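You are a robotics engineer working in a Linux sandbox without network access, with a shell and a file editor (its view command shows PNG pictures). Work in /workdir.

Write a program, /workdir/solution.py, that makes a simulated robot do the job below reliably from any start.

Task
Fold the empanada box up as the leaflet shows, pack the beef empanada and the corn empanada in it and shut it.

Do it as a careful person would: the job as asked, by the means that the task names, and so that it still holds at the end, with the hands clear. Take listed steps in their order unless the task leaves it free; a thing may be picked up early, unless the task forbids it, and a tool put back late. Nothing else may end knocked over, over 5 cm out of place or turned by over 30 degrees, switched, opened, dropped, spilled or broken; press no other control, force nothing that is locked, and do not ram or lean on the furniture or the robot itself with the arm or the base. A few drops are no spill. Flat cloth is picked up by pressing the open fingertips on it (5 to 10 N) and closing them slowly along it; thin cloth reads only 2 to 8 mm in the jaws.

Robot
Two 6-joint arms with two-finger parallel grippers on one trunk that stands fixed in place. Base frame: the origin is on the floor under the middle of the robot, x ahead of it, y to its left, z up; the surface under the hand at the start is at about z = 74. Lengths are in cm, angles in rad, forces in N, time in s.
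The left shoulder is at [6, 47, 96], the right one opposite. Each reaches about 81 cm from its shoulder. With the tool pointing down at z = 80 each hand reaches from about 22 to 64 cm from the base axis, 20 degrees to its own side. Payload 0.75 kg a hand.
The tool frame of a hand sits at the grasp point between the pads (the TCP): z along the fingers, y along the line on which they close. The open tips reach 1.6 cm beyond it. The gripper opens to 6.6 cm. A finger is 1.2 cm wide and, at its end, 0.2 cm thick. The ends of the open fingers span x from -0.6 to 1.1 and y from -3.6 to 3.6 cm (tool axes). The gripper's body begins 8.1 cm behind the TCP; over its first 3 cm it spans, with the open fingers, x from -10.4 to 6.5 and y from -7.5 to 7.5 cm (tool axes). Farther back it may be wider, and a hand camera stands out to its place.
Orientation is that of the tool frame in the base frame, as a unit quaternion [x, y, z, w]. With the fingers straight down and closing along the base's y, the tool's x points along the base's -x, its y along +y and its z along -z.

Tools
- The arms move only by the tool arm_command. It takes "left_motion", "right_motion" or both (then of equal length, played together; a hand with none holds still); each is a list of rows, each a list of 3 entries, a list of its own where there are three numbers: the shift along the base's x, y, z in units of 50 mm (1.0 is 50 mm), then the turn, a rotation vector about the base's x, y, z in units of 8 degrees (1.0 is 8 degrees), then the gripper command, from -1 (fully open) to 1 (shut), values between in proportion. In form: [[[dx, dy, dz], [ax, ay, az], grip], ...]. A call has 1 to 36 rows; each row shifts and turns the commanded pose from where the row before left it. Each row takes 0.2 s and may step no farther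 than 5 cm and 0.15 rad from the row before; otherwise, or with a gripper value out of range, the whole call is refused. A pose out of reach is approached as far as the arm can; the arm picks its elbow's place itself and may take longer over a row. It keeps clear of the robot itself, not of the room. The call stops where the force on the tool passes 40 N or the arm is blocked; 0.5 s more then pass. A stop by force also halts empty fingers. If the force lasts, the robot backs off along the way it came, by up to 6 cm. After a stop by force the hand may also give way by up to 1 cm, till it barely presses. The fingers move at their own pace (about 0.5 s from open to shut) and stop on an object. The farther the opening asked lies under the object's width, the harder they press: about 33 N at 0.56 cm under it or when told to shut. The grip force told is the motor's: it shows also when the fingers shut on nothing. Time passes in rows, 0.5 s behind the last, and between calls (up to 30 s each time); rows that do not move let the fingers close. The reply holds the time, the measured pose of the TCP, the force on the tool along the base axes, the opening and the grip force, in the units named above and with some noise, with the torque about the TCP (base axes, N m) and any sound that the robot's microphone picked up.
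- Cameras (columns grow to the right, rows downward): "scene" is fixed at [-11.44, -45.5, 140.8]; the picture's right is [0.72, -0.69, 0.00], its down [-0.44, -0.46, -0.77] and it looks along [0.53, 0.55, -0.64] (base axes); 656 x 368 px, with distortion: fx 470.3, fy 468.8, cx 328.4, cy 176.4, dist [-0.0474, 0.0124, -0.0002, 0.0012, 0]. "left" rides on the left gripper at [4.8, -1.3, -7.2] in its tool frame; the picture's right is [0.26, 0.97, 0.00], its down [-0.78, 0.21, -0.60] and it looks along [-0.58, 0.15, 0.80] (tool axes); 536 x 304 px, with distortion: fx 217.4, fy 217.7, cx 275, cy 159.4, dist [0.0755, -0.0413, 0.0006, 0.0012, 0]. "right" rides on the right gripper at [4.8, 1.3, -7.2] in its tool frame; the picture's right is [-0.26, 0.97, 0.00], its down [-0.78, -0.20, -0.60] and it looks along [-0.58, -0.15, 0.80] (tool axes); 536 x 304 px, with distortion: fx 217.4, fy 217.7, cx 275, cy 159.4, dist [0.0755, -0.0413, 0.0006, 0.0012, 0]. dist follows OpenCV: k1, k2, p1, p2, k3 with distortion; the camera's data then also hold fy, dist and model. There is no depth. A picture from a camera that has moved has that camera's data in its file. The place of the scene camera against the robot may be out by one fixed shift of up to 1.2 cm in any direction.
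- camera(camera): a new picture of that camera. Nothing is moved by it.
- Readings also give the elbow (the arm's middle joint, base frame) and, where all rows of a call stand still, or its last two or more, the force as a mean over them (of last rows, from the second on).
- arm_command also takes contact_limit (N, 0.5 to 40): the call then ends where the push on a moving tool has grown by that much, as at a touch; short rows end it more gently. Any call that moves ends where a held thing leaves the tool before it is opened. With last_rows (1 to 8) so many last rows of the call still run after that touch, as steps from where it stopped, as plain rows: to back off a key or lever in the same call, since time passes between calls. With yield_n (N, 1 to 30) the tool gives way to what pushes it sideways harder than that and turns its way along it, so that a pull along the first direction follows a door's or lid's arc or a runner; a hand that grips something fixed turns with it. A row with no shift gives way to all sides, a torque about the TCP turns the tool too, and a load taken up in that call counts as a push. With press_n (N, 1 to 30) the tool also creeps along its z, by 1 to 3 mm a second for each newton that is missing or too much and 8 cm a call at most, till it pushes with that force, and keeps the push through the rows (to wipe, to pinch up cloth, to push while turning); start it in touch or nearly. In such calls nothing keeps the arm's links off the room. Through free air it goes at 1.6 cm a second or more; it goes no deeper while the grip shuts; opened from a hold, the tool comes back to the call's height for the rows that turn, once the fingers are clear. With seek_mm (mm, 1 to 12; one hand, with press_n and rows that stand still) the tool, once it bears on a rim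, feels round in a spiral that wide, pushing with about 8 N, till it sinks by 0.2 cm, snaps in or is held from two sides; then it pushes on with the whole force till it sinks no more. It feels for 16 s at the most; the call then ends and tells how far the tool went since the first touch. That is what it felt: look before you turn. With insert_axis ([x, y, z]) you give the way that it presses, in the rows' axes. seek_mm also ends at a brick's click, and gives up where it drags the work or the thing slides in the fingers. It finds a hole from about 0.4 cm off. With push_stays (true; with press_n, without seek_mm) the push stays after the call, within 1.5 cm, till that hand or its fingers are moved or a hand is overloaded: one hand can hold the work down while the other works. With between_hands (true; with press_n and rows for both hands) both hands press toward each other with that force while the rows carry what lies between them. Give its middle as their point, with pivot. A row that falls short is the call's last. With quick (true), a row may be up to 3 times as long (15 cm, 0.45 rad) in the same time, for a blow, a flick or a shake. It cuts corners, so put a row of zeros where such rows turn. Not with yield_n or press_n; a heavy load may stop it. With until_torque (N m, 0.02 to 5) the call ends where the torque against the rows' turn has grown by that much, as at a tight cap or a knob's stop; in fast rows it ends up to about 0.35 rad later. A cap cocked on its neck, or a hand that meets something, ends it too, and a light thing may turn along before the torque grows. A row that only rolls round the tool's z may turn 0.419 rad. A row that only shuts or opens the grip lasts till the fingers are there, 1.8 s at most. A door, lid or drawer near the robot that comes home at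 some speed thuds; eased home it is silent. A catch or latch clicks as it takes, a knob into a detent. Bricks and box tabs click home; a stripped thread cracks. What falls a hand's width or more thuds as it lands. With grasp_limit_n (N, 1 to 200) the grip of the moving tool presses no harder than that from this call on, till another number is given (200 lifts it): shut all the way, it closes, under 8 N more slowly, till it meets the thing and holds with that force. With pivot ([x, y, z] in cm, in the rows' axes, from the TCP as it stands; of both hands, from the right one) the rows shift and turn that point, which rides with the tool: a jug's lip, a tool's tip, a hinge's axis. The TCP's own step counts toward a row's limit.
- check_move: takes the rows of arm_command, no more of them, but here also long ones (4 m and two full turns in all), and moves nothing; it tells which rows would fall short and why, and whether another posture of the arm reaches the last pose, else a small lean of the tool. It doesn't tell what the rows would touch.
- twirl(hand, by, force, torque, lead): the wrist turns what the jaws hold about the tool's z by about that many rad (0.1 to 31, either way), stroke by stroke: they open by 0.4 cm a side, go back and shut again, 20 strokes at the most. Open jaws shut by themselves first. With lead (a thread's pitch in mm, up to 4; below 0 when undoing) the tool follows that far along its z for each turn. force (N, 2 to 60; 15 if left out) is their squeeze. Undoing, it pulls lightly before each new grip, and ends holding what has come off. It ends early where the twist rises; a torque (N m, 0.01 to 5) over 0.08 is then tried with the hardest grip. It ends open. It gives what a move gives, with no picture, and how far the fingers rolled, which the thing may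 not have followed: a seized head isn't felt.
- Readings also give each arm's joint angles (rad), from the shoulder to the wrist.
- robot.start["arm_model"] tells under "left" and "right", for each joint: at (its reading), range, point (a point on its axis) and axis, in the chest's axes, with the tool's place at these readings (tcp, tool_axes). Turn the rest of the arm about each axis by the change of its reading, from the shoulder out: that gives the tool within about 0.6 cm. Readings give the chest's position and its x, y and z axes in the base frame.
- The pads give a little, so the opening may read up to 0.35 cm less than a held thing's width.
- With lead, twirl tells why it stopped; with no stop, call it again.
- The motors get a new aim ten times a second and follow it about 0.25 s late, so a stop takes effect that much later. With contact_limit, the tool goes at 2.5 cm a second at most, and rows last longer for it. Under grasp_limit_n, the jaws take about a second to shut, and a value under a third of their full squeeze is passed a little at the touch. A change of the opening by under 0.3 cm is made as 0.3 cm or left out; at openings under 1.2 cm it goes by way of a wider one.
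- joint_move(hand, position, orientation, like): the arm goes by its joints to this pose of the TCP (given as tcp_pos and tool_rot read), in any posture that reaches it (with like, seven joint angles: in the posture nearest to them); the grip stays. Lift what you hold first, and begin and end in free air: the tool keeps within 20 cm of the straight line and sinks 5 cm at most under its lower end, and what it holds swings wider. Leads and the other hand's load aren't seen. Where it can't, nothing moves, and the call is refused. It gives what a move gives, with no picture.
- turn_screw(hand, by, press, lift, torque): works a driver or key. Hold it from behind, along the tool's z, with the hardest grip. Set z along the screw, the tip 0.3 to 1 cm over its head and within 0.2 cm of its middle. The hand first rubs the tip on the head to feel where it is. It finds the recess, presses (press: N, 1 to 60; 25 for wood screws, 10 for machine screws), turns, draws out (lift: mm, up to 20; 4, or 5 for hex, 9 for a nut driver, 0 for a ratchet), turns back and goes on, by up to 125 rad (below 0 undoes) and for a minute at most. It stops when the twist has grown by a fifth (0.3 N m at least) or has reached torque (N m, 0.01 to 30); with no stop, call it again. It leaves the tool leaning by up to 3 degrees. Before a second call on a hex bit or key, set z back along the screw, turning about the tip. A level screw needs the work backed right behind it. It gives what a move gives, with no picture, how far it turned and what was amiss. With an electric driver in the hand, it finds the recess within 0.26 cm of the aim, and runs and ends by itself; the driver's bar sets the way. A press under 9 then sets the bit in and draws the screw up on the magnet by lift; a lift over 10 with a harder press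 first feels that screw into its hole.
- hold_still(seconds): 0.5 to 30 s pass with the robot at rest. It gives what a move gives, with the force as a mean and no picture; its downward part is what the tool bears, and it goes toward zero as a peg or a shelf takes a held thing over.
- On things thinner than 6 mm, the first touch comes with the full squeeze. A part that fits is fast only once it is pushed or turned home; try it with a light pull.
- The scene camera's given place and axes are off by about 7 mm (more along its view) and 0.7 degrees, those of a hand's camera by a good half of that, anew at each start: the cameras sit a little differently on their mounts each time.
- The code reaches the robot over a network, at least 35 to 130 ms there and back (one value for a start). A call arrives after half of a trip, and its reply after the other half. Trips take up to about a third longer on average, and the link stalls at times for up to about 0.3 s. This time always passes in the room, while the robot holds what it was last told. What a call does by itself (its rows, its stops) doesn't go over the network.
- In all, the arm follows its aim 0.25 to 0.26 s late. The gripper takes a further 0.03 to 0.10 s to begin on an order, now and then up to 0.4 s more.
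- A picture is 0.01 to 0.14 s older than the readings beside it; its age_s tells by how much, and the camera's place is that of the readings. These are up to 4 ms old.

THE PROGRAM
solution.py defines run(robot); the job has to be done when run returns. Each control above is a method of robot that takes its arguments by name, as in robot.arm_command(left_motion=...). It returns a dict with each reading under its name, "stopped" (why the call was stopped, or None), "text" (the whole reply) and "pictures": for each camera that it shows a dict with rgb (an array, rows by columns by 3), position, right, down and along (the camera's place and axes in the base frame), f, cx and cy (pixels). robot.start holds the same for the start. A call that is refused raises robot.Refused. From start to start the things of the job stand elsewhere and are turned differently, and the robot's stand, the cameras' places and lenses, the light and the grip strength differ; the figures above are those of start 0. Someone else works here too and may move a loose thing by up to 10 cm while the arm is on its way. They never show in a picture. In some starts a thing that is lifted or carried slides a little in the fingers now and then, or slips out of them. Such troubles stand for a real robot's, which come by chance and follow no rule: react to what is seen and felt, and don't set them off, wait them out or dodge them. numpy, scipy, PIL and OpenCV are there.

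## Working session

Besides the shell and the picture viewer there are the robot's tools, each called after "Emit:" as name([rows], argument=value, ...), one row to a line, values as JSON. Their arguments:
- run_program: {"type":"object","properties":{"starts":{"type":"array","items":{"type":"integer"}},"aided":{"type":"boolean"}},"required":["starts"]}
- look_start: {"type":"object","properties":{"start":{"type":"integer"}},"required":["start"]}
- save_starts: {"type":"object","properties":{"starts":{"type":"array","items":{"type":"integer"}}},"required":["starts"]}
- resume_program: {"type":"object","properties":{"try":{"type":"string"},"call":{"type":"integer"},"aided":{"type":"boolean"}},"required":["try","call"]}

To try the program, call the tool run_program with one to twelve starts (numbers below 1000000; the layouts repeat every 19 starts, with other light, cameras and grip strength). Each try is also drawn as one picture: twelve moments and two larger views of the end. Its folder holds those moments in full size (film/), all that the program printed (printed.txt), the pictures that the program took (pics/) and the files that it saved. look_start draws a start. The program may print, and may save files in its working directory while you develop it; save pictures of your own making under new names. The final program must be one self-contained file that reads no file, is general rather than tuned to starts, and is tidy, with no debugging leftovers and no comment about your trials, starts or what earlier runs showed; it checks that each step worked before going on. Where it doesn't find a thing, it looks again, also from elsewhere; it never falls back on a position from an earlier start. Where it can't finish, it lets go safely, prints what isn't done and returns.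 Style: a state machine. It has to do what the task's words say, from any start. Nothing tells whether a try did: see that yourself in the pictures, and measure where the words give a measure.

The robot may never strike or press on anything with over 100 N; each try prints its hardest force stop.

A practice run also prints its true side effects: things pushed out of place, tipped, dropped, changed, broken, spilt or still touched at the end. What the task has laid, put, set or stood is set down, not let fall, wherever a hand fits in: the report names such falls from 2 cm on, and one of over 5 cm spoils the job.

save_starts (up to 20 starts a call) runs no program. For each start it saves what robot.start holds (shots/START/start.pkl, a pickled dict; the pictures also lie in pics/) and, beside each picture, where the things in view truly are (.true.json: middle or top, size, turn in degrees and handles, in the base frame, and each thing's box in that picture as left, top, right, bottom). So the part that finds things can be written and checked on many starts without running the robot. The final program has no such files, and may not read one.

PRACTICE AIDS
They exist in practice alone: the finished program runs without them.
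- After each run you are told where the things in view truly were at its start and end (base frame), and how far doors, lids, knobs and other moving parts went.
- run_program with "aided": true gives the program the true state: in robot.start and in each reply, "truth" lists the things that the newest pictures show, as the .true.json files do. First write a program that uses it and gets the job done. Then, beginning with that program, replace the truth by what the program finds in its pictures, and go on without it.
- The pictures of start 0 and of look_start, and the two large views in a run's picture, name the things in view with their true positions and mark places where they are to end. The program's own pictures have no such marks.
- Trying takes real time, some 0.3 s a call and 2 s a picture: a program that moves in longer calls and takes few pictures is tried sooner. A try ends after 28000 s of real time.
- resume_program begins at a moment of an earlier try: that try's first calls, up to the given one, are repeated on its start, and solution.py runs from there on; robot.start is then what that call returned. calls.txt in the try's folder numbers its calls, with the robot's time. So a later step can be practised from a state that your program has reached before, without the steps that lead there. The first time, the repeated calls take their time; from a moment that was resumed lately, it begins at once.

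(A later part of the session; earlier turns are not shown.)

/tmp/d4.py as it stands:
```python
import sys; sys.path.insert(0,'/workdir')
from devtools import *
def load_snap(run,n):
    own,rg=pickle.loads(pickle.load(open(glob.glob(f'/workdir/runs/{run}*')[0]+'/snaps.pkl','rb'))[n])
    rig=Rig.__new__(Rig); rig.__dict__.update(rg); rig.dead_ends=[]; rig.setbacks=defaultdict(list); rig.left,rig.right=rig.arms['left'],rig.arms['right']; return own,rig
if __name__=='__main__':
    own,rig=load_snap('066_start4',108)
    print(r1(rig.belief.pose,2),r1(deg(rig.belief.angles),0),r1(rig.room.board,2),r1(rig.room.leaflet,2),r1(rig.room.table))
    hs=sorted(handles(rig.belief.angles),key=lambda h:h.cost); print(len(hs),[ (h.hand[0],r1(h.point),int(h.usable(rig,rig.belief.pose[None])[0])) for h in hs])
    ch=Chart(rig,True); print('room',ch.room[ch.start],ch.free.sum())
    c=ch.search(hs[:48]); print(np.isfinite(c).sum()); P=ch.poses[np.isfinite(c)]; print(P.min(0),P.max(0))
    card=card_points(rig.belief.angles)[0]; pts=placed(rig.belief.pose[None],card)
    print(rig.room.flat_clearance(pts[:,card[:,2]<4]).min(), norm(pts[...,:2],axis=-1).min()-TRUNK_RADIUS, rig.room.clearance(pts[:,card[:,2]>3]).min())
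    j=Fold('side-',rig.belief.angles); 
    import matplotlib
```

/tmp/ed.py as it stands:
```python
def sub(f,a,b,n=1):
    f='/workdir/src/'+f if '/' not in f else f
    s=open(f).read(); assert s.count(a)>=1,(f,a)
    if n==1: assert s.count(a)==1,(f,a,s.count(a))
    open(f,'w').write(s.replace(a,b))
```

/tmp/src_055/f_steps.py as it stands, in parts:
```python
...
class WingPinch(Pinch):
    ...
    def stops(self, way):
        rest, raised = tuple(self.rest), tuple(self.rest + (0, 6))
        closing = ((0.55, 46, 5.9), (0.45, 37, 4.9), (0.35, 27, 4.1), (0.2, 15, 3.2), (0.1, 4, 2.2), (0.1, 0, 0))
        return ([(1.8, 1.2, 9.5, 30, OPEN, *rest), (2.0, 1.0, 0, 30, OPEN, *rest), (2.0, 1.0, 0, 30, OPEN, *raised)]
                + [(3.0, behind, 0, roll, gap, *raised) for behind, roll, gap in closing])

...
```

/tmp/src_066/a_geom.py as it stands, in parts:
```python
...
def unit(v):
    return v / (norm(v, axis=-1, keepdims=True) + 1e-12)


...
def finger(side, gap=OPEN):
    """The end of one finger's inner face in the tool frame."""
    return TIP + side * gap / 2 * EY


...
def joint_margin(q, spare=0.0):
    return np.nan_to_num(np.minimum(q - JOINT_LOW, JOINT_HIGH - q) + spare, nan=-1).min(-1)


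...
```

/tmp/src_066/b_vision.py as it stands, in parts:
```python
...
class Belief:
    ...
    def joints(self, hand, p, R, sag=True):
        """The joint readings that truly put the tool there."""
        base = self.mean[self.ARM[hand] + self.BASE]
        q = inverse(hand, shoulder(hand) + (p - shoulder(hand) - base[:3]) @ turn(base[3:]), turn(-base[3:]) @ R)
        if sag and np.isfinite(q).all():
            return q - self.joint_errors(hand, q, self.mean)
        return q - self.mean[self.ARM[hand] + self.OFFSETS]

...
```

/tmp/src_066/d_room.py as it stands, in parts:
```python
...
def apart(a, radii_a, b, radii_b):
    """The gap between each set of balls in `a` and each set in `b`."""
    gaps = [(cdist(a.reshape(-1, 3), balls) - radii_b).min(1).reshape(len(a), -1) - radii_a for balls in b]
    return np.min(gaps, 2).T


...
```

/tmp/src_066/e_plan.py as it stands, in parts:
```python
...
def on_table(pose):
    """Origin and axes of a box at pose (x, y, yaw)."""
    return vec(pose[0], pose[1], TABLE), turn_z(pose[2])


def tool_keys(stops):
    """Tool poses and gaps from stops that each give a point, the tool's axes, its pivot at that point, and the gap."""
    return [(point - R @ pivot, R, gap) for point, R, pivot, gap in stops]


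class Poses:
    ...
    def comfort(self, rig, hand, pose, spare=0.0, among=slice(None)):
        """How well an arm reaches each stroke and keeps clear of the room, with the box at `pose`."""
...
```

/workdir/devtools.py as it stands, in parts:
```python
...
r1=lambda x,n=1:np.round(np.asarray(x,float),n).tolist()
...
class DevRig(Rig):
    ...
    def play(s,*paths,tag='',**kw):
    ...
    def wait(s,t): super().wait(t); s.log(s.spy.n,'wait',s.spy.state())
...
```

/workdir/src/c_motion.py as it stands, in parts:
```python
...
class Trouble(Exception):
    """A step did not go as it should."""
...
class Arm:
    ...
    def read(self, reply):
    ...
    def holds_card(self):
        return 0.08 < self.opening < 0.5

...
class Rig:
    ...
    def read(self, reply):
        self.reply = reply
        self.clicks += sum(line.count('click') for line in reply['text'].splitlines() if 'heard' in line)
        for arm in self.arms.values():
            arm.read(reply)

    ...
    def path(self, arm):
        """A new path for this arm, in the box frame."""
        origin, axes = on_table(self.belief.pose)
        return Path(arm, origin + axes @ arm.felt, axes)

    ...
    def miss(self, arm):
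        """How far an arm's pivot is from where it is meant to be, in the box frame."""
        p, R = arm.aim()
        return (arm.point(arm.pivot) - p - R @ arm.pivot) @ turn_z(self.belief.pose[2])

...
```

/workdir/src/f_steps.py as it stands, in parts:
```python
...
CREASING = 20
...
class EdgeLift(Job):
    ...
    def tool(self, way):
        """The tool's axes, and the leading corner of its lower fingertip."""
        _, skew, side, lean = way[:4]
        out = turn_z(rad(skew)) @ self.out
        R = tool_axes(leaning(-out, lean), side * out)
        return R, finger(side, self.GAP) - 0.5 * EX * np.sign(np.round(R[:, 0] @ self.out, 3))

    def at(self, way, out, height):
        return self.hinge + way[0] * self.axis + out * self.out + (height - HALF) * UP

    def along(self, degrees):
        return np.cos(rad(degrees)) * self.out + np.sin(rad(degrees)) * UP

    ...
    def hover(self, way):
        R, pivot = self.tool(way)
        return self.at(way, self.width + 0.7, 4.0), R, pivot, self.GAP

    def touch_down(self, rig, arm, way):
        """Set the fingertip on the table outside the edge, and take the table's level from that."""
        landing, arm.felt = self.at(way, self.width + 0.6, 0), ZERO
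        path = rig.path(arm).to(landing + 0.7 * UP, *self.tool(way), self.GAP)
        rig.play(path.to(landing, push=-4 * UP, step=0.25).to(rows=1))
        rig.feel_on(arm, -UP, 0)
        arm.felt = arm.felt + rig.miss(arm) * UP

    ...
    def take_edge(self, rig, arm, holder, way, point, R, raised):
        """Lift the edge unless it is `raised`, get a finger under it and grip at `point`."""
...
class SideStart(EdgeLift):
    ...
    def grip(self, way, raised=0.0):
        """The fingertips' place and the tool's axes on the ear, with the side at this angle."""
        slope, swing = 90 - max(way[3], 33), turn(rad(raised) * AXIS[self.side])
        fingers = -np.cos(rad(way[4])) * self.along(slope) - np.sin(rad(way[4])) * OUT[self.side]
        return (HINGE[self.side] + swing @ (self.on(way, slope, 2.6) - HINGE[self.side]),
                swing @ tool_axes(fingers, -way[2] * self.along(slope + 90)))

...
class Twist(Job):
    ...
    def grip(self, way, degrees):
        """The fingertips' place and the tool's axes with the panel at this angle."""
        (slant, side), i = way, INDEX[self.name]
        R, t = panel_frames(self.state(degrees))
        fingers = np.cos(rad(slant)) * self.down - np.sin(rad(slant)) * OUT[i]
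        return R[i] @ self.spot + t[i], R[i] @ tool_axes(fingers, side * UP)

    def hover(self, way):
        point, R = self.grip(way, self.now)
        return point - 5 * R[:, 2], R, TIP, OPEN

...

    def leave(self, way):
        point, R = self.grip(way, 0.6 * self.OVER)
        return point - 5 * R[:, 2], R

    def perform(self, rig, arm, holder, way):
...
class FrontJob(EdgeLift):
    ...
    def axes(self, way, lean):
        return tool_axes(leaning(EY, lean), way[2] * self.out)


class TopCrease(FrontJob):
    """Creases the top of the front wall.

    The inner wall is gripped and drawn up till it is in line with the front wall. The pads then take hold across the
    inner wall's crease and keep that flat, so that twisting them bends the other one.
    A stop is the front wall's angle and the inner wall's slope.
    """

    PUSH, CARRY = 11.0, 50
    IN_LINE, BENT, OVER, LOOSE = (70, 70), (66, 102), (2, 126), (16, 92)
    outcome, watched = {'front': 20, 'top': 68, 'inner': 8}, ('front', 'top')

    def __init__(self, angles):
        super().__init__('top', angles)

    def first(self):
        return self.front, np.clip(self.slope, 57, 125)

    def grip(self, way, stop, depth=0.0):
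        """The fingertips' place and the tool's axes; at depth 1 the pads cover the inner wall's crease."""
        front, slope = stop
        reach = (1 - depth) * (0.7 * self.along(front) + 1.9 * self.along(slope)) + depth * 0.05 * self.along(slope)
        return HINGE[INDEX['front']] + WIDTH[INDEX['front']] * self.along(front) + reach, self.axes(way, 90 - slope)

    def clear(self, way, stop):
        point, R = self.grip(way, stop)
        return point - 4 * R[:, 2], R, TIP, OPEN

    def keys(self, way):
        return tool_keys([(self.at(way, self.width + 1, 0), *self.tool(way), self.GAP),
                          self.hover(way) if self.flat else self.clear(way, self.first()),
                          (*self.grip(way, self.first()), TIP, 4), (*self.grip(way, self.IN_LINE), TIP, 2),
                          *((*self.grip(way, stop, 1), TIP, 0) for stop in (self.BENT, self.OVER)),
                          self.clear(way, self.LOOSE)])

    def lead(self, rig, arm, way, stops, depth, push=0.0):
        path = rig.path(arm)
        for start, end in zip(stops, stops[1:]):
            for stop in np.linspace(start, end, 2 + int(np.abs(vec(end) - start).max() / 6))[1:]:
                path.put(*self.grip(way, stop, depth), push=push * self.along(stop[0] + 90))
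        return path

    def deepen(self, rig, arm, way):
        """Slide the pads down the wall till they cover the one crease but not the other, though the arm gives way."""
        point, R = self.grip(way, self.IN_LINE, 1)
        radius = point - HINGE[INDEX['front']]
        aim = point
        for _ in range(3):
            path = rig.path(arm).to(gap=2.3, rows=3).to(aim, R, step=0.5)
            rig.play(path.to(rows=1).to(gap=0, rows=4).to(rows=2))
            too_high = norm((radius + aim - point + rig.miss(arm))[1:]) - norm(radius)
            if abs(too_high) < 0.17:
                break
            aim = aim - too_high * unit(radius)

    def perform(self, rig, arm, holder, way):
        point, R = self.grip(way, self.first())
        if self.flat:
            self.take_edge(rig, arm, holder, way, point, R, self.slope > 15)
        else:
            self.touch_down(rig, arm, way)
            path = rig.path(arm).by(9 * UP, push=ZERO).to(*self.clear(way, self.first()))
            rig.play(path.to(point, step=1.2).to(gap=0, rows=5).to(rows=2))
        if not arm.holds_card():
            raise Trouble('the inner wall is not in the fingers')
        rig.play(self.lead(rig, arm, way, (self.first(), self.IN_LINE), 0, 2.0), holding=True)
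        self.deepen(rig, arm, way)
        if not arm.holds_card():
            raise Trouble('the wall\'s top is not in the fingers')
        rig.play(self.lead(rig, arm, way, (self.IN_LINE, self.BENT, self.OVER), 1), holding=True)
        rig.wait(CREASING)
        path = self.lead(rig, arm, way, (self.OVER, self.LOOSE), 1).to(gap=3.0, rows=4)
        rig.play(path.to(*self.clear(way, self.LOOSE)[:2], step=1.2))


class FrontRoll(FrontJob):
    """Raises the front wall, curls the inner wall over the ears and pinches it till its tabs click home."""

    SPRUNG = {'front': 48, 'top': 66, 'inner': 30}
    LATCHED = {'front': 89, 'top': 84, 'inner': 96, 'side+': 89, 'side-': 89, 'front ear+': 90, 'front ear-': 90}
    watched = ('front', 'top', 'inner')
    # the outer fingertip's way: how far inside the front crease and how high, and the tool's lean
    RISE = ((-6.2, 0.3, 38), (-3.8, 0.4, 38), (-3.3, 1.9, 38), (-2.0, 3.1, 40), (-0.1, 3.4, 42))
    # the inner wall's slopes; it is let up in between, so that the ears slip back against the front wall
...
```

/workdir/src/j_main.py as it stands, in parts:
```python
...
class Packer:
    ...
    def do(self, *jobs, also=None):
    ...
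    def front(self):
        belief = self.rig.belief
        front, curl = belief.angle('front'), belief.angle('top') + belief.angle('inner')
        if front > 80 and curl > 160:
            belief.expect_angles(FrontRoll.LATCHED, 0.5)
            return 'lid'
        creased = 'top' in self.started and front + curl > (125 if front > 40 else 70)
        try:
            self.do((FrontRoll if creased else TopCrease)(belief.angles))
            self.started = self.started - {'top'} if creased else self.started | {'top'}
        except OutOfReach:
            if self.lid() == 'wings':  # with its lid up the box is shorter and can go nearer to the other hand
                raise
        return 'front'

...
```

Emit:
resume_program(try="066_start11", call=390, aided=true)

```text
start 11: the program ran to its end; ended at 1285 s after 9 calls; force stops 1, the hardest at 40 N; side effects: none; picture: runs/067_start11/film.png
truly, at the start (base frame, cm): empanada box middle [34.3, 28.8, 74.1], turned 170.0 degrees; beef empanada middle [36.3, -13.6, 76.1], turned 6.0 degrees; empanada box inside top [34.2, 28.6, 74.3], turned 170.0 degrees; corn empanada middle [36.1, -23.6, 76.1], turned -9.0 degrees; empanada box left side middle [44.5, 27.0, 74.1], turned to 0.0 degrees (shut 90.0, open 0.0); empanada box left front ear middle [46.2, 37.0, 74.1], turned to -0.0 degrees (shut 90.0, open 0.0); empanada box front wall middle [36.0, 38.6, 74.1], turned to -0.0 degrees (shut 90.0, open 0.0); empanada box wall top middle [36.4, 41.1, 74.1], turned to -0.0 degrees (shut 90.0, open 0.0); empanada box inner wall middle [36.8, 43.6, 74.1], turned to 0.0 degrees (shut 90.0, open 0.0); empanada box leaflet middle [65.1, 33.3, 87.3], turned -88.0 degrees; empanada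 box left back ear middle [42.8, 17.3, 74.1], turned to 0.0 degrees (shut 90.0, open 0.0); empanada box back wall middle [32.6, 19.0, 74.1], turned to -0.0 degrees (shut 90.0, open 0.0); empanada box lid flap middle [29.4, 0.9, 74.1], turned to 0.0 degrees (shut 90.0, open 0.0); empanada box right side middle [24.0, 30.5, 74.1], turned to 0.0 degrees (shut 90.0, open 0.0); empanada box right front ear middle [25.8, 40.6, 74.1], turned to -0.0 degrees (shut 90.0, open 0.0); serving board middle [36.2, -18.6, 74.4], turned -1.0 degrees
truly, at the end (base frame, cm): empanada box middle [39.3, 17.0, 74.2], turned 170.0 degrees; empanada box inside top [39.3, 16.8, 74.3], turned 170.0 degrees; corn empanada middle [36.1, -23.6, 76.1], turned -9.0 degrees; empanada box right front ear middle [35.1, 25.7, 76.8], turned to 80.1 degrees (shut 90.0, open 0.0); empanada box inner wall middle [40.8, 25.4, 79.2], turned to 69.5 degrees (shut 90.0, open 0.0); empanada box wall top middle [41.2, 27.4, 78.0], turned to 34.8 degrees (shut 90.0, open 0.0); empanada box front wall middle [40.9, 25.9, 75.9], turned to 50.4 degrees (shut 90.0, open 0.0); empanada box right side middle [30.9, 18.5, 76.4], turned to 81.2 degrees (shut 90.0, open 0.0); serving board middle [36.2, -18.6, 74.4], turned -1.0 degrees; empanada box lid flap middle [34.9, -6.8, 84.2], turned to 43.7 degrees (shut 90.0, open 0.0); empanada box right back ear middle [32.1, 10.8, 76.8], turned to 89.2 degrees (shut 90.0, open 0.0); empanada box left side middle [47.6, 15.5, 76.4], turned to 81.2 degrees (shut 90.0, open 0.0); empanada box leaflet middle [65.1, 33.3, 87.3], turned -88.0 degrees; empanada box left back ear middle [43.8, 8.5, 76.8], turned to 85.8 degrees (shut 90.0, open 0.0); empanada box back wall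 middle [37.5, 7.2, 74.2], turned to -0.0 degrees (shut 90.0, open 0.0); empanada box lid middle [36.0, -0.7, 78.3], turned to 35.3 degrees (shut 90.0, open 0.0)
truly, parts that move: empanada box left side turns from 90 (shut) to 0 (open) degrees: 0 at the start, -0.3 to 137.8 on the way, 81.2 at the end; empanada box left front ear turns from 90 (shut) to 0 (open) degrees: -0 at the start, -4.6 to 121.8 on the way, 80.1 at the end; empanada box front wall turns from 90 (shut) to 0 (open) degrees: -0 at the start, -0 to 93.5 on the way, 50.4 at the end; empanada box wall top turns from 90 (shut) to 0 (open) degrees: -0 at the start, -0 to 84.2 on the way, 34.8 at the end; empanada box inner wall turns from 90 (shut) to 0 (open) degrees: 0 at the start, 0 to 130.2 on the way, 69.5 at the end; empanada box left back ear turns from 90 (shut) to 0 (open) degrees: 0 at the start, -5 to 149.8 on the way, 85.8 at the end; empanada box back wall turns from 90 (shut) to 0 (open) degrees: -0 at the start, -5.6 to 2.6 on the way, -0 at the end; empanada box lid flap turns from 90 (shut) to 0 (open) degrees: 0 at the start, 0 to 79.3 on the way, 43.7 at the end
front: the hands cannot get at the top
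front: the hands cannot get at the top
```

```bash
cd /workdir && pgrep -f mock.py | wc -l; head -19 /tmp/mockall.txt | cut -c1-210; tail -2 /tmp/mockerr.txt | cut -c1-200; cat > /tmp/d11.py <<'E'
import sys; sys.path.insert(0,'/workdir'); sys.path.insert(0,'/tmp')
from d4 import *
own,rig=load_snap('066_start11',390)
b=rig.belief; print(r1(deg(b.angles),0)); j=TopCrease(b.angles); print(j.flat,j.first(),len(j.holds),'together',j.together.max(1))
for h in SIGN: print(h,j.work.comfort(rig,h,b.pose),j.hold.comfort(rig,OTHER[h],b.pose,0.06).max())
for w in range(len(j.ways)):
    print([r1(apart(j.hold.balls[:,-1],RADII,j.work.balls[w,k][None],RADII).max()) for k in range(j.work.p.shape[1])])
    o,ax=on_table(b.pose); q=b.joints('left',o+j.work.p[w]@ax.T,ax@j.work.R[w],sag=False); print(r1(joint_margin(q),2))
E
python3 /tmp/d11.py 2>&1 | tail -12
```

```text
0
0 done 1207s 528c 116p cpu53 M Sir1.0 M Fol0.8 M Sir1.0 Fol0.5 Eal1.0 Eal1.0 Eal1.0 Eal0.6 M Tol0.6 Frl0.6 M Lir0.8 Wir0.8 Wir1.0 M Wir1.0 Wir1.0 M Flr1.0 M Bal1.0 Par1.0 Par1.0 Shl1.0
1 done 1349s 568c 125p cpu106 M Sil0.7 M Sil0.6 M Fol0.8 M Fol0.8 Eal1.0 Eal1.0 Eal0.9 M Eal1.0 M Lil1.0 M Tol0.1 Frl0.4 Wir0.9 Wir1.0 M Wir1.0 Wir1.0 M Fll1.0 M Bal0.8 Par1.0 Par1.0 M Shl0.8
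2 done 1189s 535c 116p cpu51 Sir0.8 M For0.8 M Sir0.8 Fol0.8 Eal1.0 Eal1.0 Eal1.0 M Eal1.0 M Tol0.6 Frl0.6 M Lir1.0 Wir1.0 Wir1.0 M Wir1.0 Wir1.0 M Flr0.8 M Bal1.0 Par1.0 Par1.0 Shl1.0
3 done 1288s 564c 124p cpu102 M Sir0.2 M Sil0.1 M Fol0.8 M Fol0.7 Eal1.0 Eal0.9 Eal0.7 M Eal0.8 M Lil0.7 M Tol0.1 M Frl0.5 Wir0.9 Wir1.0 M Wir1.0 Wir0.8 M Fll1.0 M Bal0.9 Par1.0 Par0.6 M Shl0.8
4 done 1200s 523c 113p cpu52 Sir1.0 Fol0.5 M Sil0.7 M Fol0.5 Eal1.0 Eal1.0 Eal1.0 Eal1.0 M Tol0.6 Frl0.6 Lir0.6 M Wir1.0 Wir1.0 M Wir1.0 Wir1.0 M Flr0.8 M Bal1.0 Par1.0 Par0.9 Shl0.5
5 done 1196s 527c 116p cpu48 M Sir0.9 M Sir0.9 M Fol0.4 M Fol0.8 Eal1.0 Eal1.0 Eal1.0 Eal1.0 M Tol0.6 Frl0.6 Lir1.0 Wir0.9 Wir1.0 M Wir1.0 Wir1.0 M Flr1.0 M Bal1.0 Par1.0 Par0.8 Shl1.0
6 done 1296s 565c 125p cpu82 M Sil0.7 Fol0.5 M Sil0.5 M Fol0.6 Eal0.8 Eal0.8 Eal0.6 M Eal0.9 M Lil1.0 M Tol0.1 Frl0.4 M Wir1.0 Wir1.0 M Wir1.0 Wir0.9 M Flr1.0 M Bal1.0 Par0.9 M Par0.9 Shl0.9
7 done 1211s 525c 116p cpu61 Sil0.8 Fol1.0 M Sir1.0 M Fol0.8 Eal1.0 Eal1.0 Eal1.0 Eal1.0 M Tol0.6 Frl0.6 M Lir1.0 M Wir0.8 Wir1.0 M Wir1.0 Wir0.9 M Flr0.9 M Bal1.0 Par1.0 Par1.0 Shl0.8
8 done 1179s 517c 113p cpu51 Sil0.5 Fol0.8 M Sir0.9 M Fol0.8 Eal1.0 Eal1.0 Eal0.7 M Eal1.0 M Tol0.6 Frl0.6 Lir1.0 Wir0.9 Wir1.0 M Wir1.0 Wir1.0 M Flr1.0 M Bal1.0 Par1.0 Par1.0 Shl1.0
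9 done 1185s 532c 116p cpu52 M Sir1.0 M Fol0.8 M Sir1.0 Fol0.8 Eal1.0 Eal1.0 Eal1.0 M Eal1.0 M Tol0.6 Frl0.6 Lir1.0 Wir0.8 Wir1.0 M Wir1.0 Wir1.0 M Flr1.0 Bar0.6 M Par1.0 Par0.9 Shl0.9
10 done 1202s 543c 119p cpu57 M Sir1.0 M Fol0.8 M Sil0.5 M Fol0.8 Eal1.0 Eal1.0 Eal0.9 Eal0.9 M Tol0.6 Frl0.6 Lir1.0 M Wir1.0 Wir1.0 M Wir1.0 Wir1.0 M Flr1.0 Bar0.8 M Par1.0 Par1.0 Shl1.0
11 done 1285s 571c 128p cpu73 M Sil0.6 M Fol0.8 M Sil0.7 M Fol0.9 Ear1.0 Eal1.0 M Eal1.0 Eal1.0 M Tol0.0 Frl0.0 M M M Lil0.9 Wil1.0 Wil1.0 M Wir1.0 Wir1.0 M Flr1.0 M Bal1.0 Par1.0 Par1.0 Shl0.5
12 done 1208s 549c 122p cpu55 M Sir1.0 M For0.9 M Sir1.0 Fol0.8 Eal1.0 Eal1.0 Eal1.0 M Eal1.0 M Tol0.6 Frl0.6 M Lir0.9 M Wir0.9 Wir1.0 M Wir1.0 Wir1.0 M Flr1.0 Bar1.0 M Par1.0 Par0.9 Shl1.0
13 done 1254s 556c 122p cpu51 M Sir0.7 M Sil0.7 M Fol0.6 M Fol0.8 Eal1.0 Eal1.0 Eal0.8 M Eal1.0 M Tol0.6 Frl0.6 M Lir0.9 Wir1.0 Wir1.0 M Wir1.0 Wir1.0 M Flr1.0 M Bal1.0 Par1.0 Par1.0 Shl0.8
14 done 1222s 540c 119p cpu53 M Sil0.7 Fol0.8 M Sir1.0 Fol0.8 Eal1.0 Eal1.0 Eal0.8 M Eal1.0 M Tol0.6 Frl0.6 M Lir0.8 M Wir0.7 Wir1.0 M Wir1.0 Wir0.7 M Flr1.0 M Bal1.0 Par1.0 Par1.0 Shl0.8
15 done 1201s 513c 113p cpu49 Sil0.7 Sil0.7 M Fol0.9 M Fol0.8 Eal1.0 Eal1.0 Eal1.0 Eal1.0 M Tol0.6 Frl0.6 Lir1.0 M Wir1.0 Wir1.0 M Wir1.0 Wir1.0 M Flr1.0 M Bal1.0 Par1.0 Par1.0 Shl0.5
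16 done 1189s 506c 110p cpu43 M Sir1.0 Sil0.5 Fol0.9 M Fol0.8 Eal1.0 Eal1.0 Eal1.0 Eal1.0 M Tol0.6 Frl0.6 Lir0.6 Wir0.8 Wir1.0 M Wir1.0 Wir1.0 M Flr1.0 M Bal1.0 Par1.0 Par1.0 Shl1.0
17 done 1177s 509c 112p cpu54 M Sir1.0 M For0.8 M Sil0.7 M Fol0.8 Eal1.0 Eal0.9 Eal0.9 Eal0.7 M Tol0.6 Frl0.6 Lir1.0 Wir0.8 Wir1.0 M Wir1.0 Wir1.0 M Flr1.0 Bar1.0 M Par1.0 Par0.9 Shl0.9
18 done 1213s 540c 119p cpu53 M Sir0.9 M Sir0.8 M Fol0.9 M Fol0.8 Eal1.0 Eal1.0 Eal1.0 M Eal1.0 M Tol0.6 Frl0.6 Lir0.9 Wir1.0 Wir1.0 M Wir1.0 Wir1.0 M Flr1.0 M Bal1.0 Par1.0 Par1.0 Shl1.0
[0.0, 46.0, 69.0, 42.0, 0.0, 36.0, 41.0, 82.0, 72.0, 89.0, -0.0, 82.0, 72.0, 90.0, 0.0]
False (np.float64(45.760145236112876), np.float64(125.0)) 261 together [-0.10299569 -0.10299569]
left [ 2.15592692 -1.        ] 0.6630887079673268
right [-8.5 -8.5] 3.9433046498814597
[21.4, 0.7, 2.3, 13.3, 5.3, 3.1, 10.2]
[0.55, 0.58, 0.55, 0.57, 0.69, 0.45, 0.66]
[21.4, 0.7, 2.3, 13.3, 5.3, 3.1, 10.2]
[0.57, 0.59, 0.56, 0.02, 0.46, 0.46, 0.18]
```

```bash
cd /workdir && python3 - <<'E'
import sys; sys.path.insert(0,'/tmp')
from ed import sub
sub('f_steps.py','''        return self.front, np.clip(self.slope, 57, 125)
''','''        """The stop at which the inner wall is gripped; one that is curled over is drawn back to it."""
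        return max(self.front - max(self.slope - 90, 0), min(self.front, 15)), np.clip(self.slope, 57, 90)

    def astride(self, way, above=0.0):
        """The open fingers on both sides of an inner wall that is up already."""
        point, R = self.grip(way, self.first())
        if self.slope > 105:
            point = HINGE[INDEX['front']] + 4.85 * self.along(self.front) + 4.7 * self.along(self.slope) - vec(0, 2.2, 2)
        return point - above * R[:, 2], R, TIP, OPEN
''')
sub('f_steps.py','''    def clear(self, way, stop):
        point, R = self.grip(way, stop)
        return point - 4 * R[:, 2], R, TIP, OPEN
''','''    def leave(self, way):
        point, R = self.grip(way, self.LOOSE)
        return point - 4 * R[:, 2], R, TIP, 3.0
''')
sub('f_steps.py','''                          self.hover(way) if self.flat else self.clear(way, self.first()),
''','''                          self.hover(way) if self.flat else self.astride(way, 4),
''')
sub('f_steps.py','''for stop in (self.BENT, self.OVER)),
                          self.clear(way, self.LOOSE)])''','''for stop in (self.BENT, self.OVER)), self.leave(way)])''')
sub('f_steps.py','''            path = rig.path(arm).by(9 * UP, push=ZERO).to(*self.clear(way, self.first()))
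            rig.play(path.to(point, step=1.2).to(gap=0, rows=5).to(rows=2))
''','''            path = rig.path(arm).by(9 * UP, push=ZERO).to(*self.astride(way, 4)).to(*self.astride(way), step=1.2)
            rig.play(path.to(point, step=0.6).to(gap=0, rows=5).to(rows=2))
''')
sub('f_steps.py',"path.to(*self.clear(way, self.LOOSE)[:2], step=1.2)","path.to(*self.leave(way), step=1.2)")
E
python3 /tmp/d11.py 2>&1 | tail -7
```

```text
False (15, np.float64(90.0)) 261 together [0.64285714 0.64285714]
left [ 2.15592692 -1.        ] 0.6630887079673268
right [-8.5 -8.5] 3.9433046498814597
[21.4, 7.1, 10.8, 13.3, 5.3, 3.1, 11.2]
[0.55, 0.66, 0.53, 0.57, 0.69, 0.45, 0.66]
[21.4, 7.1, 10.8, 13.3, 5.3, 3.1, 11.2]
[0.57, 0.22, 0.13, 0.02, 0.46, 0.46, 0.18]
```

Emit:
resume_program(try="066_start11", call=390, aided=true)

```text
start 11: the program ran to its end; ended at 1369 s after 45 calls; force stops 0; side effects: none; picture: runs/068_start11/film.png
truly, at the start (base frame, cm): empanada box middle [34.3, 28.8, 74.1], turned 170.0 degrees; beef empanada middle [36.3, -13.6, 76.1], turned 6.0 degrees; empanada box inside top [34.2, 28.6, 74.3], turned 170.0 degrees; corn empanada middle [36.1, -23.6, 76.1], turned -9.0 degrees; empanada box left side middle [44.5, 27.0, 74.1], turned to 0.0 degrees (shut 90.0, open 0.0); empanada box left front ear middle [46.2, 37.0, 74.1], turned to -0.0 degrees (shut 90.0, open 0.0); empanada box front wall middle [36.0, 38.6, 74.1], turned to -0.0 degrees (shut 90.0, open 0.0); empanada box wall top middle [36.4, 41.1, 74.1], turned to -0.0 degrees (shut 90.0, open 0.0); empanada box inner wall middle [36.8, 43.6, 74.1], turned to 0.0 degrees (shut 90.0, open 0.0); empanada box leaflet middle [65.1, 33.3, 87.3], turned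 -88.0 degrees; empanada box left back ear middle [42.8, 17.3, 74.1], turned to 0.0 degrees (shut 90.0, open 0.0); empanada box back wall middle [32.6, 19.0, 74.1], turned to -0.0 degrees (shut 90.0, open 0.0); empanada box lid flap middle [29.4, 0.9, 74.1], turned to 0.0 degrees (shut 90.0, open 0.0); empanada box right side middle [24.0, 30.5, 74.1], turned to 0.0 degrees (shut 90.0, open 0.0); empanada box right front ear middle [25.8, 40.6, 74.1], turned to -0.0 degrees (shut 90.0, open 0.0); serving board middle [36.2, -18.6, 74.4], turned -1.0 degrees
truly, at the end (base frame, cm): empanada box middle [38.2, 17.6, 74.2], turned 170.0 degrees; beef empanada middle [36.3, -13.6, 76.1], turned 6.0 degrees; empanada box inside top [38.2, 17.5, 74.3], turned 170.0 degrees; corn empanada middle [36.1, -23.6, 76.1], turned -9.0 degrees; empanada box inner wall middle [40.3, 29.2, 79.0], turned to 29.2 degrees (shut 90.0, open 0.0); empanada box right front ear middle [33.7, 26.8, 77.0], turned to 71.8 degrees (shut 90.0, open 0.0); empanada box wall top middle [40.4, 29.3, 76.5], turned to 39.2 degrees (shut 90.0, open 0.0); empanada box front wall middle [40.0, 27.2, 75.2], turned to 27.0 degrees (shut 90.0, open 0.0); empanada box right side middle [29.7, 19.2, 76.3], turned to 75.3 degrees (shut 90.0, open 0.0); serving board middle [36.2, -18.6, 74.4], turned -1.0 degrees; empanada box lid flap middle [33.9, -6.2, 84.2], turned to 43.6 degrees (shut 90.0, open 0.0); empanada box right back ear middle [30.8, 11.5, 77.0], turned to 89.1 degrees (shut 90.0, open 0.0); empanada box left side middle [46.5, 16.1, 76.4], turned to 82.4 degrees (shut 90.0, open 0.0); empanada box leaflet middle [65.1, 33.3, 87.3], turned -88.0 degrees; empanada box left back ear middle [42.7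, 9.2, 76.7], turned to 85.7 degrees (shut 90.0, open 0.0); empanada box back wall middle [36.4, 7.9, 74.2], turned to -0.0 degrees (shut 90.0, open 0.0)
truly, parts that move: empanada box left side turns from 90 (shut) to 0 (open) degrees: 0 at the start, 0 to 88.8 on the way, 82.4 at the end; empanada box left front ear turns from 90 (shut) to 0 (open) degrees: -0 at the start, -0 to 81.7 on the way, 72.1 at the end; empanada box front wall turns from 90 (shut) to 0 (open) degrees: -0 at the start, -0 to 65.8 on the way, 27 at the end; empanada box wall top turns from 90 (shut) to 0 (open) degrees: -0 at the start, -0 to 72.1 on the way, 39.2 at the end; empanada box inner wall turns from 90 (shut) to 0 (open) degrees: 0 at the start, -11.2 to 69.5 on the way, 29.2 at the end; empanada box left back ear turns from 90 (shut) to 0 (open) degrees: 0 at the start, 0 to 85.8 on the way, 85.7 at the end; empanada box back wall turns from 90 (shut) to 0 (open) degrees: -0 at the start, -0.1 to 0.7 on the way, -0 at the end; empanada box lid flap turns from 90 (shut) to 0 (open) degrees: 0 at the start, 0 to 43.7 on the way, 43.6 at the end
front: the wall's top is not in the fingers
front: the box is not where it was
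```

```bash
cd /workdir && W=170 ./lg 068 | head -40
```

```text
== 392 front t=1250 wall=2 cpu=1
JOB TopCrease top 0.64 left (0, 0, 1, 38) hold ([-2.0, 5.0], 40) at [38.7, 17.1],169 cpu0
402 touch_down |l e[0.12,-0.15,0.03] 0.2 F[6,-3,7] | 39.2,16.8,169 
403 perform |l e[-0.05,0.25,0.06] 0.4 F[-5,4,-1] o0.17/33 | 39.2,16.8,169 F=18 T=19 I=52 Ef+=72 Ef-=72
404 perform |l e[-0.07,0.17,-0.26] 0.3 F[-7,1,-7] o0.17/33 | 39.2,16.8,169 t1 F=66 T=16 I=-11 B=0.7 S+=75 S-=75 Ef+=82 Ef-=82
405 deepen |l e[-0.04,-1.4,0] 0.9 F[3,-12,8] o1.15/33 | 39.2,16.7,169 F=17 T=70 I=20 B=0 L=31 Ef+=72 Ef-=72
406 deepen |l e[0.04,-1.2,0.04] 0.9 F[3,-11,7] o1.44/33 | 39.3,16.7,169 F=10 T=72 I=36
!! front: Trouble the wall's top is not in the fingers @ front do run perform
== 410 front t=1305 wall=93 cpu=2
413 INSPECT err[-0.5, 1.2],-1.2 F~41(29) T~64(39) I~42(29) S+~82(75) S-~82(75) | 39.3,16.7,170  cpu3
MOVE left grip [-8.2, -3.5, 1.8] to [37.3, 17.9],169 in 2
421 INSPECT err[-0.4, 0.6],-0.3 F~38(26) T~66(39) I~42(29) S+~82(75) | 38.1,17.5,169  cpu1
JOB TopCrease top 0.53 left (0, 0, 1, 38) hold ([-2.0, 5.0], 40) at [37.7, 18.1],169 cpu7
!! front: Moved the box is not where it was @ front do run call check_box
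== 435 front t=1369 wall=185 cpu=13
END front t=1369 wall=185 cpu=13
```

```bash
cd /workdir && python3 - <<'E'
import sys; sys.path.insert(0,'/tmp')
from ed import sub
f='/workdir/src/f_steps.py'; a=open(f).read(); i=a.index("class TopCrease"); j=a.index("class FrontRoll")
a=a[:i]+'''class TopCrease(FrontJob):
    """Creases the top of the front wall.

    The inner wall is gripped and drawn up till it is in line with the front wall. The pads then take hold across the
    inner wall's crease and keep that flat, so that twisting them bends the other one.
    A stop is the front wall's angle and the inner wall's slope.
    """

    PUSH, CARRY = 11.0, 50
    IN_LINE, LOOSE = (70, 70), (16, 92)
    TWIST = (IN_LINE, (66, 102), (2, 126))
    outcome, watched = {'front': 20, 'top': 68, 'inner': 8}, ('front', 'top', 'inner')

    def __init__(self, angles):
        super().__init__('top', angles)

    def first(self):
        return self.front, np.clip(self.slope, 57, 100)

    def grip(self, way, stop, depth=0.0):
        """The fingertips' place and the tool's axes; at depth 1 the pads cover the inner wall's crease."""
        front, slope = stop
        reach = (1 - depth) * (0.7 * self.along(front) + 1.9 * self.along(slope)) + depth * 0.05 * self.along(slope)
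        return HINGE[INDEX['front']] + WIDTH[INDEX['front']] * self.along(front) + reach, self.axes(way, 90 - slope)

    def astride(self, way, above=0.0):
        """The open fingers on both sides of an inner wall that is up already."""
        point, R = self.grip(way, self.first())
        return point - above * R[:, 2], R, TIP, OPEN

    def leave(self, way):
        point, R = self.grip(way, self.LOOSE)
        return point - 4 * R[:, 2], R, TIP, 3.0

    def keys(self, way):
        return tool_keys([(self.at(way, self.width + 1, 0), *self.tool(way), self.GAP),
                          self.hover(way) if self.flat else self.astride(way, 4), (*self.astride(way)[:3], 4),
                          *((*self.grip(way, stop, 1), TIP, 2) for stop in self.TWIST), self.leave(way)])

    def lead(self, rig, arm, way, stops, depth, push=0.0):
        path = rig.path(arm)
        for start, end in zip(stops, stops[1:]):
            for stop in np.linspace(start, end, 2 + int(np.abs(vec(end) - start).max() / 6))[1:]:
                path.put(*self.grip(way, stop, depth), TIP, push=push * self.along(stop[0] + 90))
        return path

    def straddle(self, rig, arm, way):
        """Feel the table's level, and return a path that puts the fingers astride the raised inner wall."""
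        self.touch_down(rig, arm, way)
        return rig.path(arm).by(9 * UP, push=ZERO).to(*self.astride(way, 4)).to(*self.astride(way), step=1.2)

    def take_strip(self, rig, arm, holder, way):
        """Get the pads over the one crease but not the other; as the arm gives way, their depth is checked."""
        if self.flat:
            self.take_edge(rig, arm, holder, way, *self.grip(way, self.first()), self.slope > 15)
        else:
            rig.play(self.straddle(rig, arm, way).to(gap=0, rows=5).to(rows=2))
        if not arm.holds_card():
            raise Trouble('the inner wall is not in the fingers')
        rig.play(self.lead(rig, arm, way, (self.first(), self.IN_LINE), 0, 2.0), holding=True)
        point, R = self.grip(way, self.IN_LINE, 1)
        aim, radius = point, point - HINGE[INDEX['front']]
        for _ in range(3):
            rig.play(rig.path(arm).to(gap=1.8, rows=3).to(aim, R, step=0.5).to(rows=1).to(gap=0, rows=4).to(rows=2))
            too_high = norm((radius + aim - point + rig.miss(arm))[1:]) - norm(radius)
            if abs(too_high) < 0.17 or not arm.holds_card():
                break
            aim = aim - too_high * unit(radius)

    def perform(self, rig, arm, holder, way):
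        self.take_strip(rig, arm, holder, way)
        if not arm.holds_card():
            raise Trouble('the top of the wall is not in the fingers')
        rig.play(self.lead(rig, arm, way, self.TWIST, 1), holding=True)
        rig.wait(CREASING)
        path = self.lead(rig, arm, way, (self.TWIST[-1], self.LOOSE), 1).to(gap=3.0, rows=4)
        rig.play(path.to(*self.leave(way), step=1.2))


class TopRecrease(TopCrease):
    """Creases the top of a front wall that is curled already and would buckle if it were drawn up.

    The inner finger draws the wall back, pins it on the table just inside the crease, and the other closes on it.
    """

    TWIST = ((2, 90), (2, 126))

    def astride(self, way, above=0.0):
        edge = HINGE[INDEX['front']] + 4.85 * self.along(self.front) + 4.7 * self.along(self.slope)
        return vec(0, max(edge[1], -12) - 2.1, edge[2] - 2 + above), self.axes(way, 0), TIP, OPEN

    def take_strip(self, rig, arm, holder, way):
        corner = HINGE[INDEX['top']] + vec(0, 0.6, HALF)
        path = self.straddle(rig, arm, way).to(corner + UP, pivot=finger(-way[2]), step=0.6)
        rig.play(path.to(corner, push=-4 * UP, rows=4))
        path = rig.path(arm)
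        for gap in (5.2, 3.8, 2.5, 1.3, 0):
            path.to(corner, pivot=finger(-way[2], gap), gap=gap, rows=3)
        rig.play(path.to(rows=3))


'''+a[j:]
open(f,'w').write(a)
sub('j_main.py',"self.do((FrontRoll if creased else TopCrease)(belief.angles))","self.do((FrontRoll if creased else TopRecrease if curl > 60 else TopCrease)(belief.angles))")
E
sed -n '/^def explain/,/^def parked/p;/^def look_at/,$p' src/g_look.py | head -230
```

```text
def explain(belief, views, names):
    """The belief after scanning these hinges and fitting the box to the views; None if it fits none."""
    best, most = None, -np.inf
    for guess in [{'flap': angle} for angle in LIFTED_FLAP] if 'flap' in names else [{}]:
        trial = copy.deepcopy(belief)
        trial.expect_angles(guess)
        scan_hinges(trial, views, names)
        if sum(view.marks.matched.sum() for view in views if match_box(trial, view)) > 40:
            score = sum(resemblance(view, *trial.camera_on_box(view), trial.angles) for view in views)
            best, most = (trial, score) if score > most else (best, most)
    return best


# ---------------------------------------------------------------- looking

CAMERA_PLACE = vec(4.8, 0, -7.2)
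PARKED = {'left': vec(27, 42, 100), 'right': vec(27, -38, 100)}
LOOKOUTS = {'left': ((38, 22), (46, 36), (36, 6)), 'right': ((42, -20), (48, -8), (34, -30))}
ANYWHERE = vec(40, 20, 0), (20, 28, np.pi / 2)


class Moved(Trouble):
    """A thing is not where it was."""


class Lost(Trouble):
    """No view shows the box in the shape that it is thought to have."""


def parked(hand):
def look_at_hinges(rig, names, earlier):
    """A view that shows the box and these hinges well, from another side than the earlier views."""
    origin, axes = on_table(rig.belief.pose)
    points, panels = card_points(rig.belief.angles)
    shown = np.isin(panels, [INDEX[name] for name in names or ['floor']])
    target, choices = origin + axes @ (0.7 * points[shown].mean(0) + 0.3 * points.mean(0)), []
    for arm in rig.arms.values():
        p, R, q = viewpoints(rig, arm, target, (30,), (22, 43))
        costs = vec([doubt(rig, arm, *pose, names) for pose in zip(p, R)]) + norm(q - arm.q, axis=1) / 2
        for view in earlier:
            costs += np.maximum(20 - norm(p + R @ CAMERA_PLACE - view.t, axis=1), 0)
        choices.append((costs.min(initial=np.inf) + (arm is rig.right), arm, p, R, costs))
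    return look_from_best(rig, *min(choices, key=lambda choice: choice[0])[1:])


def inspect(rig, names=()):
    """Bring the box's pose and these hinges up to date; what is not as expected is looked at again."""
    belief, names, views = rig.belief, list(names), []
    belief.loosen_box(0.8, 0.04)
    for look in range(4):
        views.append(look_at_hinges(rig, names, views))
        if look % 2 == 0:
            views.append(rig.view('scene'))
        found = explain(belief, views, names)
        if found is None:
            moved = find_box(belief, views[-2:], *((belief.pose, (14, 14, 0.7)) if look < 2 else ANYWHERE))
            if moved is not None:
                belief.expect_box(*moved.pose, 0.8, 0.04)
                found = explain(belief, views, names)
        if found is not None and (look > 0 or np.abs(found.angles - belief.angles).max() < rad(9)):
            belief.take_over(found)
            return
    raise Lost('the box was not found')


def check_box(rig, arm, close_look=True):
    """See that the box is still there just before a hand touches it, and refine its pose by that hand's camera."""
    before, amiss = rig.belief.pose, False
    rig.belief.loosen_box(0.4, 0.02)
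    for camera in (arm.hand, 'scene') if close_look else ['scene']:
        view = rig.view(camera)
        if not match_box(rig.belief, view):
            amiss |= view.marks is not None and (~view.marks.hidden).sum() > 35
        elif norm((rig.belief.pose - before) * [1, 1, 15]) > 2.0:
            raise Moved('the box has shifted')
        elif view.marks.matched.sum() > 35:
            return
    if amiss and rig.wary:
        raise Moved('the box is not where it was')


def calibrate(rig, arm, count):
    """Look at the box in several different postures, which tells the arm's errors; returns the views."""
    origin, axes = on_table(rig.belief.pose)
    middle = origin + 6 * axes[:, 1]
    nearer = middle + 9 * axes[:, 1] * np.sign((shoulder(arm.hand) - middle) @ axes[:, 1])
    p, R, q = (np.concatenate(part) for part in zip(*(viewpoints(rig, arm, spot, (27, 34)) for spot in (middle, nearer))))
    views, tried, weights = [], [arm.q], vec(1, 1, 1, 1.5, 1.5, 0.6)
    while len(views) < count and len(tried) <= count + 3 and len(q):
        view = look_from_best(rig, arm, p, R, -cdist(q * weights, vec(tried) * weights).min(1))
        tried.append(arm.q)
        if match_box(rig.belief, view) or match_box(
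                rig.belief, view, locate_box(rig.belief, view, rig.belief.pose, (7, 7, 0.25))[0]):
            views.append(view)
    return views


def map_room(rig, views):
    board, board_score = locate_board(rig.belief, views)
    leaflet, leaflet_score = locate_leaflet(rig.belief, views)
    rig.room.board = board if board_score > 0.5 else None
    rig.room.leaflet = leaflet if leaflet_score > 0.5 else None
    rig.room.table = locate_table(rig.belief, views)


def survey(rig):
    """Find the table, the box, the board and the leaflet, and learn the arms' and cameras' errors."""
    pictures = rig.robot.start['pictures']
    views = [rig.view('scene', pictures['scene'])] + [look_with(rig, arm, pictures[arm.hand]) for arm in rig.arms.values()]
    for arm in rig.arms.values():
        rig.jump(arm, inverse(arm.hand, *parked(arm.hand)))
    views.append(rig.view('scene'))
    map_room(rig, views)
    found = find_box(rig.belief, [view for view in views if view.camera != 'right'], *ANYWHERE)
    for spot in LOOKOUTS['left']:
        if found is None:
            views.append(look_down(rig, rig.left, spot))
            found = find_box(rig.belief, views[-1:], *ANYWHERE)
    if found is None:
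        raise Trouble('the box was not found')
    rig.belief.take_over(found)
    for view in views:
        match_box(rig.belief, view)
    map_room(rig, views)
    views += calibrate(rig, rig.left, 4) + calibrate(rig, rig.right, 4)
    for spot in LOOKOUTS['right']:
        views.append(look_down(rig, rig.right, spot))
        map_room(rig, views)
        if rig.room.board is not None:
            break
```

Emit:
resume_program(try="066_start11", call=390, aided=true)

```text
start 11: the program ran to its end; ended at 1619 s after 132 calls; force stops 0; side effects: none; picture: runs/069_start11/film.png
truly, at the start (base frame, cm): empanada box middle [34.3, 28.8, 74.1], turned 170.0 degrees; beef empanada middle [36.3, -13.6, 76.1], turned 6.0 degrees; empanada box inside top [34.2, 28.6, 74.3], turned 170.0 degrees; corn empanada middle [36.1, -23.6, 76.1], turned -9.0 degrees; empanada box left side middle [44.5, 27.0, 74.1], turned to 0.0 degrees (shut 90.0, open 0.0); empanada box left front ear middle [46.2, 37.0, 74.1], turned to -0.0 degrees (shut 90.0, open 0.0); empanada box front wall middle [36.0, 38.6, 74.1], turned to -0.0 degrees (shut 90.0, open 0.0); empanada box wall top middle [36.4, 41.1, 74.1], turned to -0.0 degrees (shut 90.0, open 0.0); empanada box inner wall middle [36.8, 43.6, 74.1], turned to 0.0 degrees (shut 90.0, open 0.0); empanada box leaflet middle [65.1, 33.3, 87.3], turned -88.0 degrees; empanada box left back ear middle [42.8, 17.3, 74.1], turned to 0.0 degrees (shut 90.0, open 0.0); empanada box back wall middle [32.6, 19.0, 74.1], turned to -0.0 degrees (shut 90.0, open 0.0); empanada box lid flap middle [29.4, 0.9, 74.1], turned to 0.0 degrees (shut 90.0, open 0.0); empanada box right side middle [24.0, 30.5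, 74.1], turned to 0.0 degrees (shut 90.0, open 0.0); empanada box right front ear middle [25.8, 40.6, 74.1], turned to -0.0 degrees (shut 90.0, open 0.0); serving board middle [36.2, -18.6, 74.4], turned -1.0 degrees
truly, at the end (base frame, cm): empanada box middle [39.2, 17.1, 74.2], turned 170.0 degrees; beef empanada middle [36.3, -13.6, 76.1], turned 6.0 degrees; empanada box inside top [39.2, 16.9, 74.3], turned 170.0 degrees; corn empanada middle [36.1, -23.6, 76.1], turned -9.0 degrees; empanada box inner wall middle [40.6, 25.6, 79.1], turned to 71.7 degrees (shut 90.0, open 0.0); empanada box wall top middle [41.0, 27.6, 77.9], turned to 35.5 degrees (shut 90.0, open 0.0); empanada box right side middle [30.9, 18.5, 76.4], turned to 82.1 degrees (shut 90.0, open 0.0); empanada box right front ear middle [34.9, 25.7, 76.8], turned to 80.4 degrees (shut 90.0, open 0.0); empanada box right back ear middle [32.1, 10.8, 76.7], turned to 89.1 degrees (shut 90.0, open 0.0); empanada box left side middle [47.6, 15.7, 76.4], turned to 82.0 degrees (shut 90.0, open 0.0); empanada box left back ear middle [43.8, 8.7, 76.7], turned to 85.7 degrees (shut 90.0, open 0.0); empanada box back wall middle [37.6, 7.3, 74.2], turned to -0.4 degrees (shut 90.0, open 0.0); empanada box lid middle [36.2, -0.7, 78.3], turned to 35.3 degrees (shut 90.0, open 0.0); empanada box right lid wing middle [26.9, 0.6, 78.4], turned to 0.1 degrees (shut 90.0, open 0.0); empanada box lid flap middle [35.2, -6.8, 84.1], turned to 43.6 degrees (shut 90.0, open 0.0); empanada box left lid wing middle [45.5, -2.5, 78.4], turned to 0.1 degrees (shut 90.0, open 0.0)
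truly, parts that move: empanada box left side turns from 90 (shut) to 0 (open) degrees: 0 at the start, 0 to 88.8 on the way, 82 at the end; empanada box left front ear turns from 90 (shut) to 0 (open) degrees: -0 at the start, -0 to 105.3 on the way, 80.4 at the end; empanada box front wall turns from 90 (shut) to 0 (open) degrees: -0 at the start, -0.1 to 91.1 on the way, 49.3 at the end; empanada box wall top turns from 90 (shut) to 0 (open) degrees: -0 at the start, -0 to 71.4 on the way, 35.5 at the end; empanada box inner wall turns from 90 (shut) to 0 (open) degrees: 0 at the start, 0 to 130.6 on the way, 71.7 at the end; empanada box left back ear turns from 90 (shut) to 0 (open) degrees: 0 at the start, 0 to 85.8 on the way, 85.7 at the end; empanada box back wall turns from 90 (shut) to 0 (open) degrees: -0 at the start, -0.4 to 1.9 on the way, -0.4 at the end; empanada box lid flap turns from 90 (shut) to 0 (open) degrees: 0 at the start, 0 to 43.7 on the way, 43.6 at the end
```

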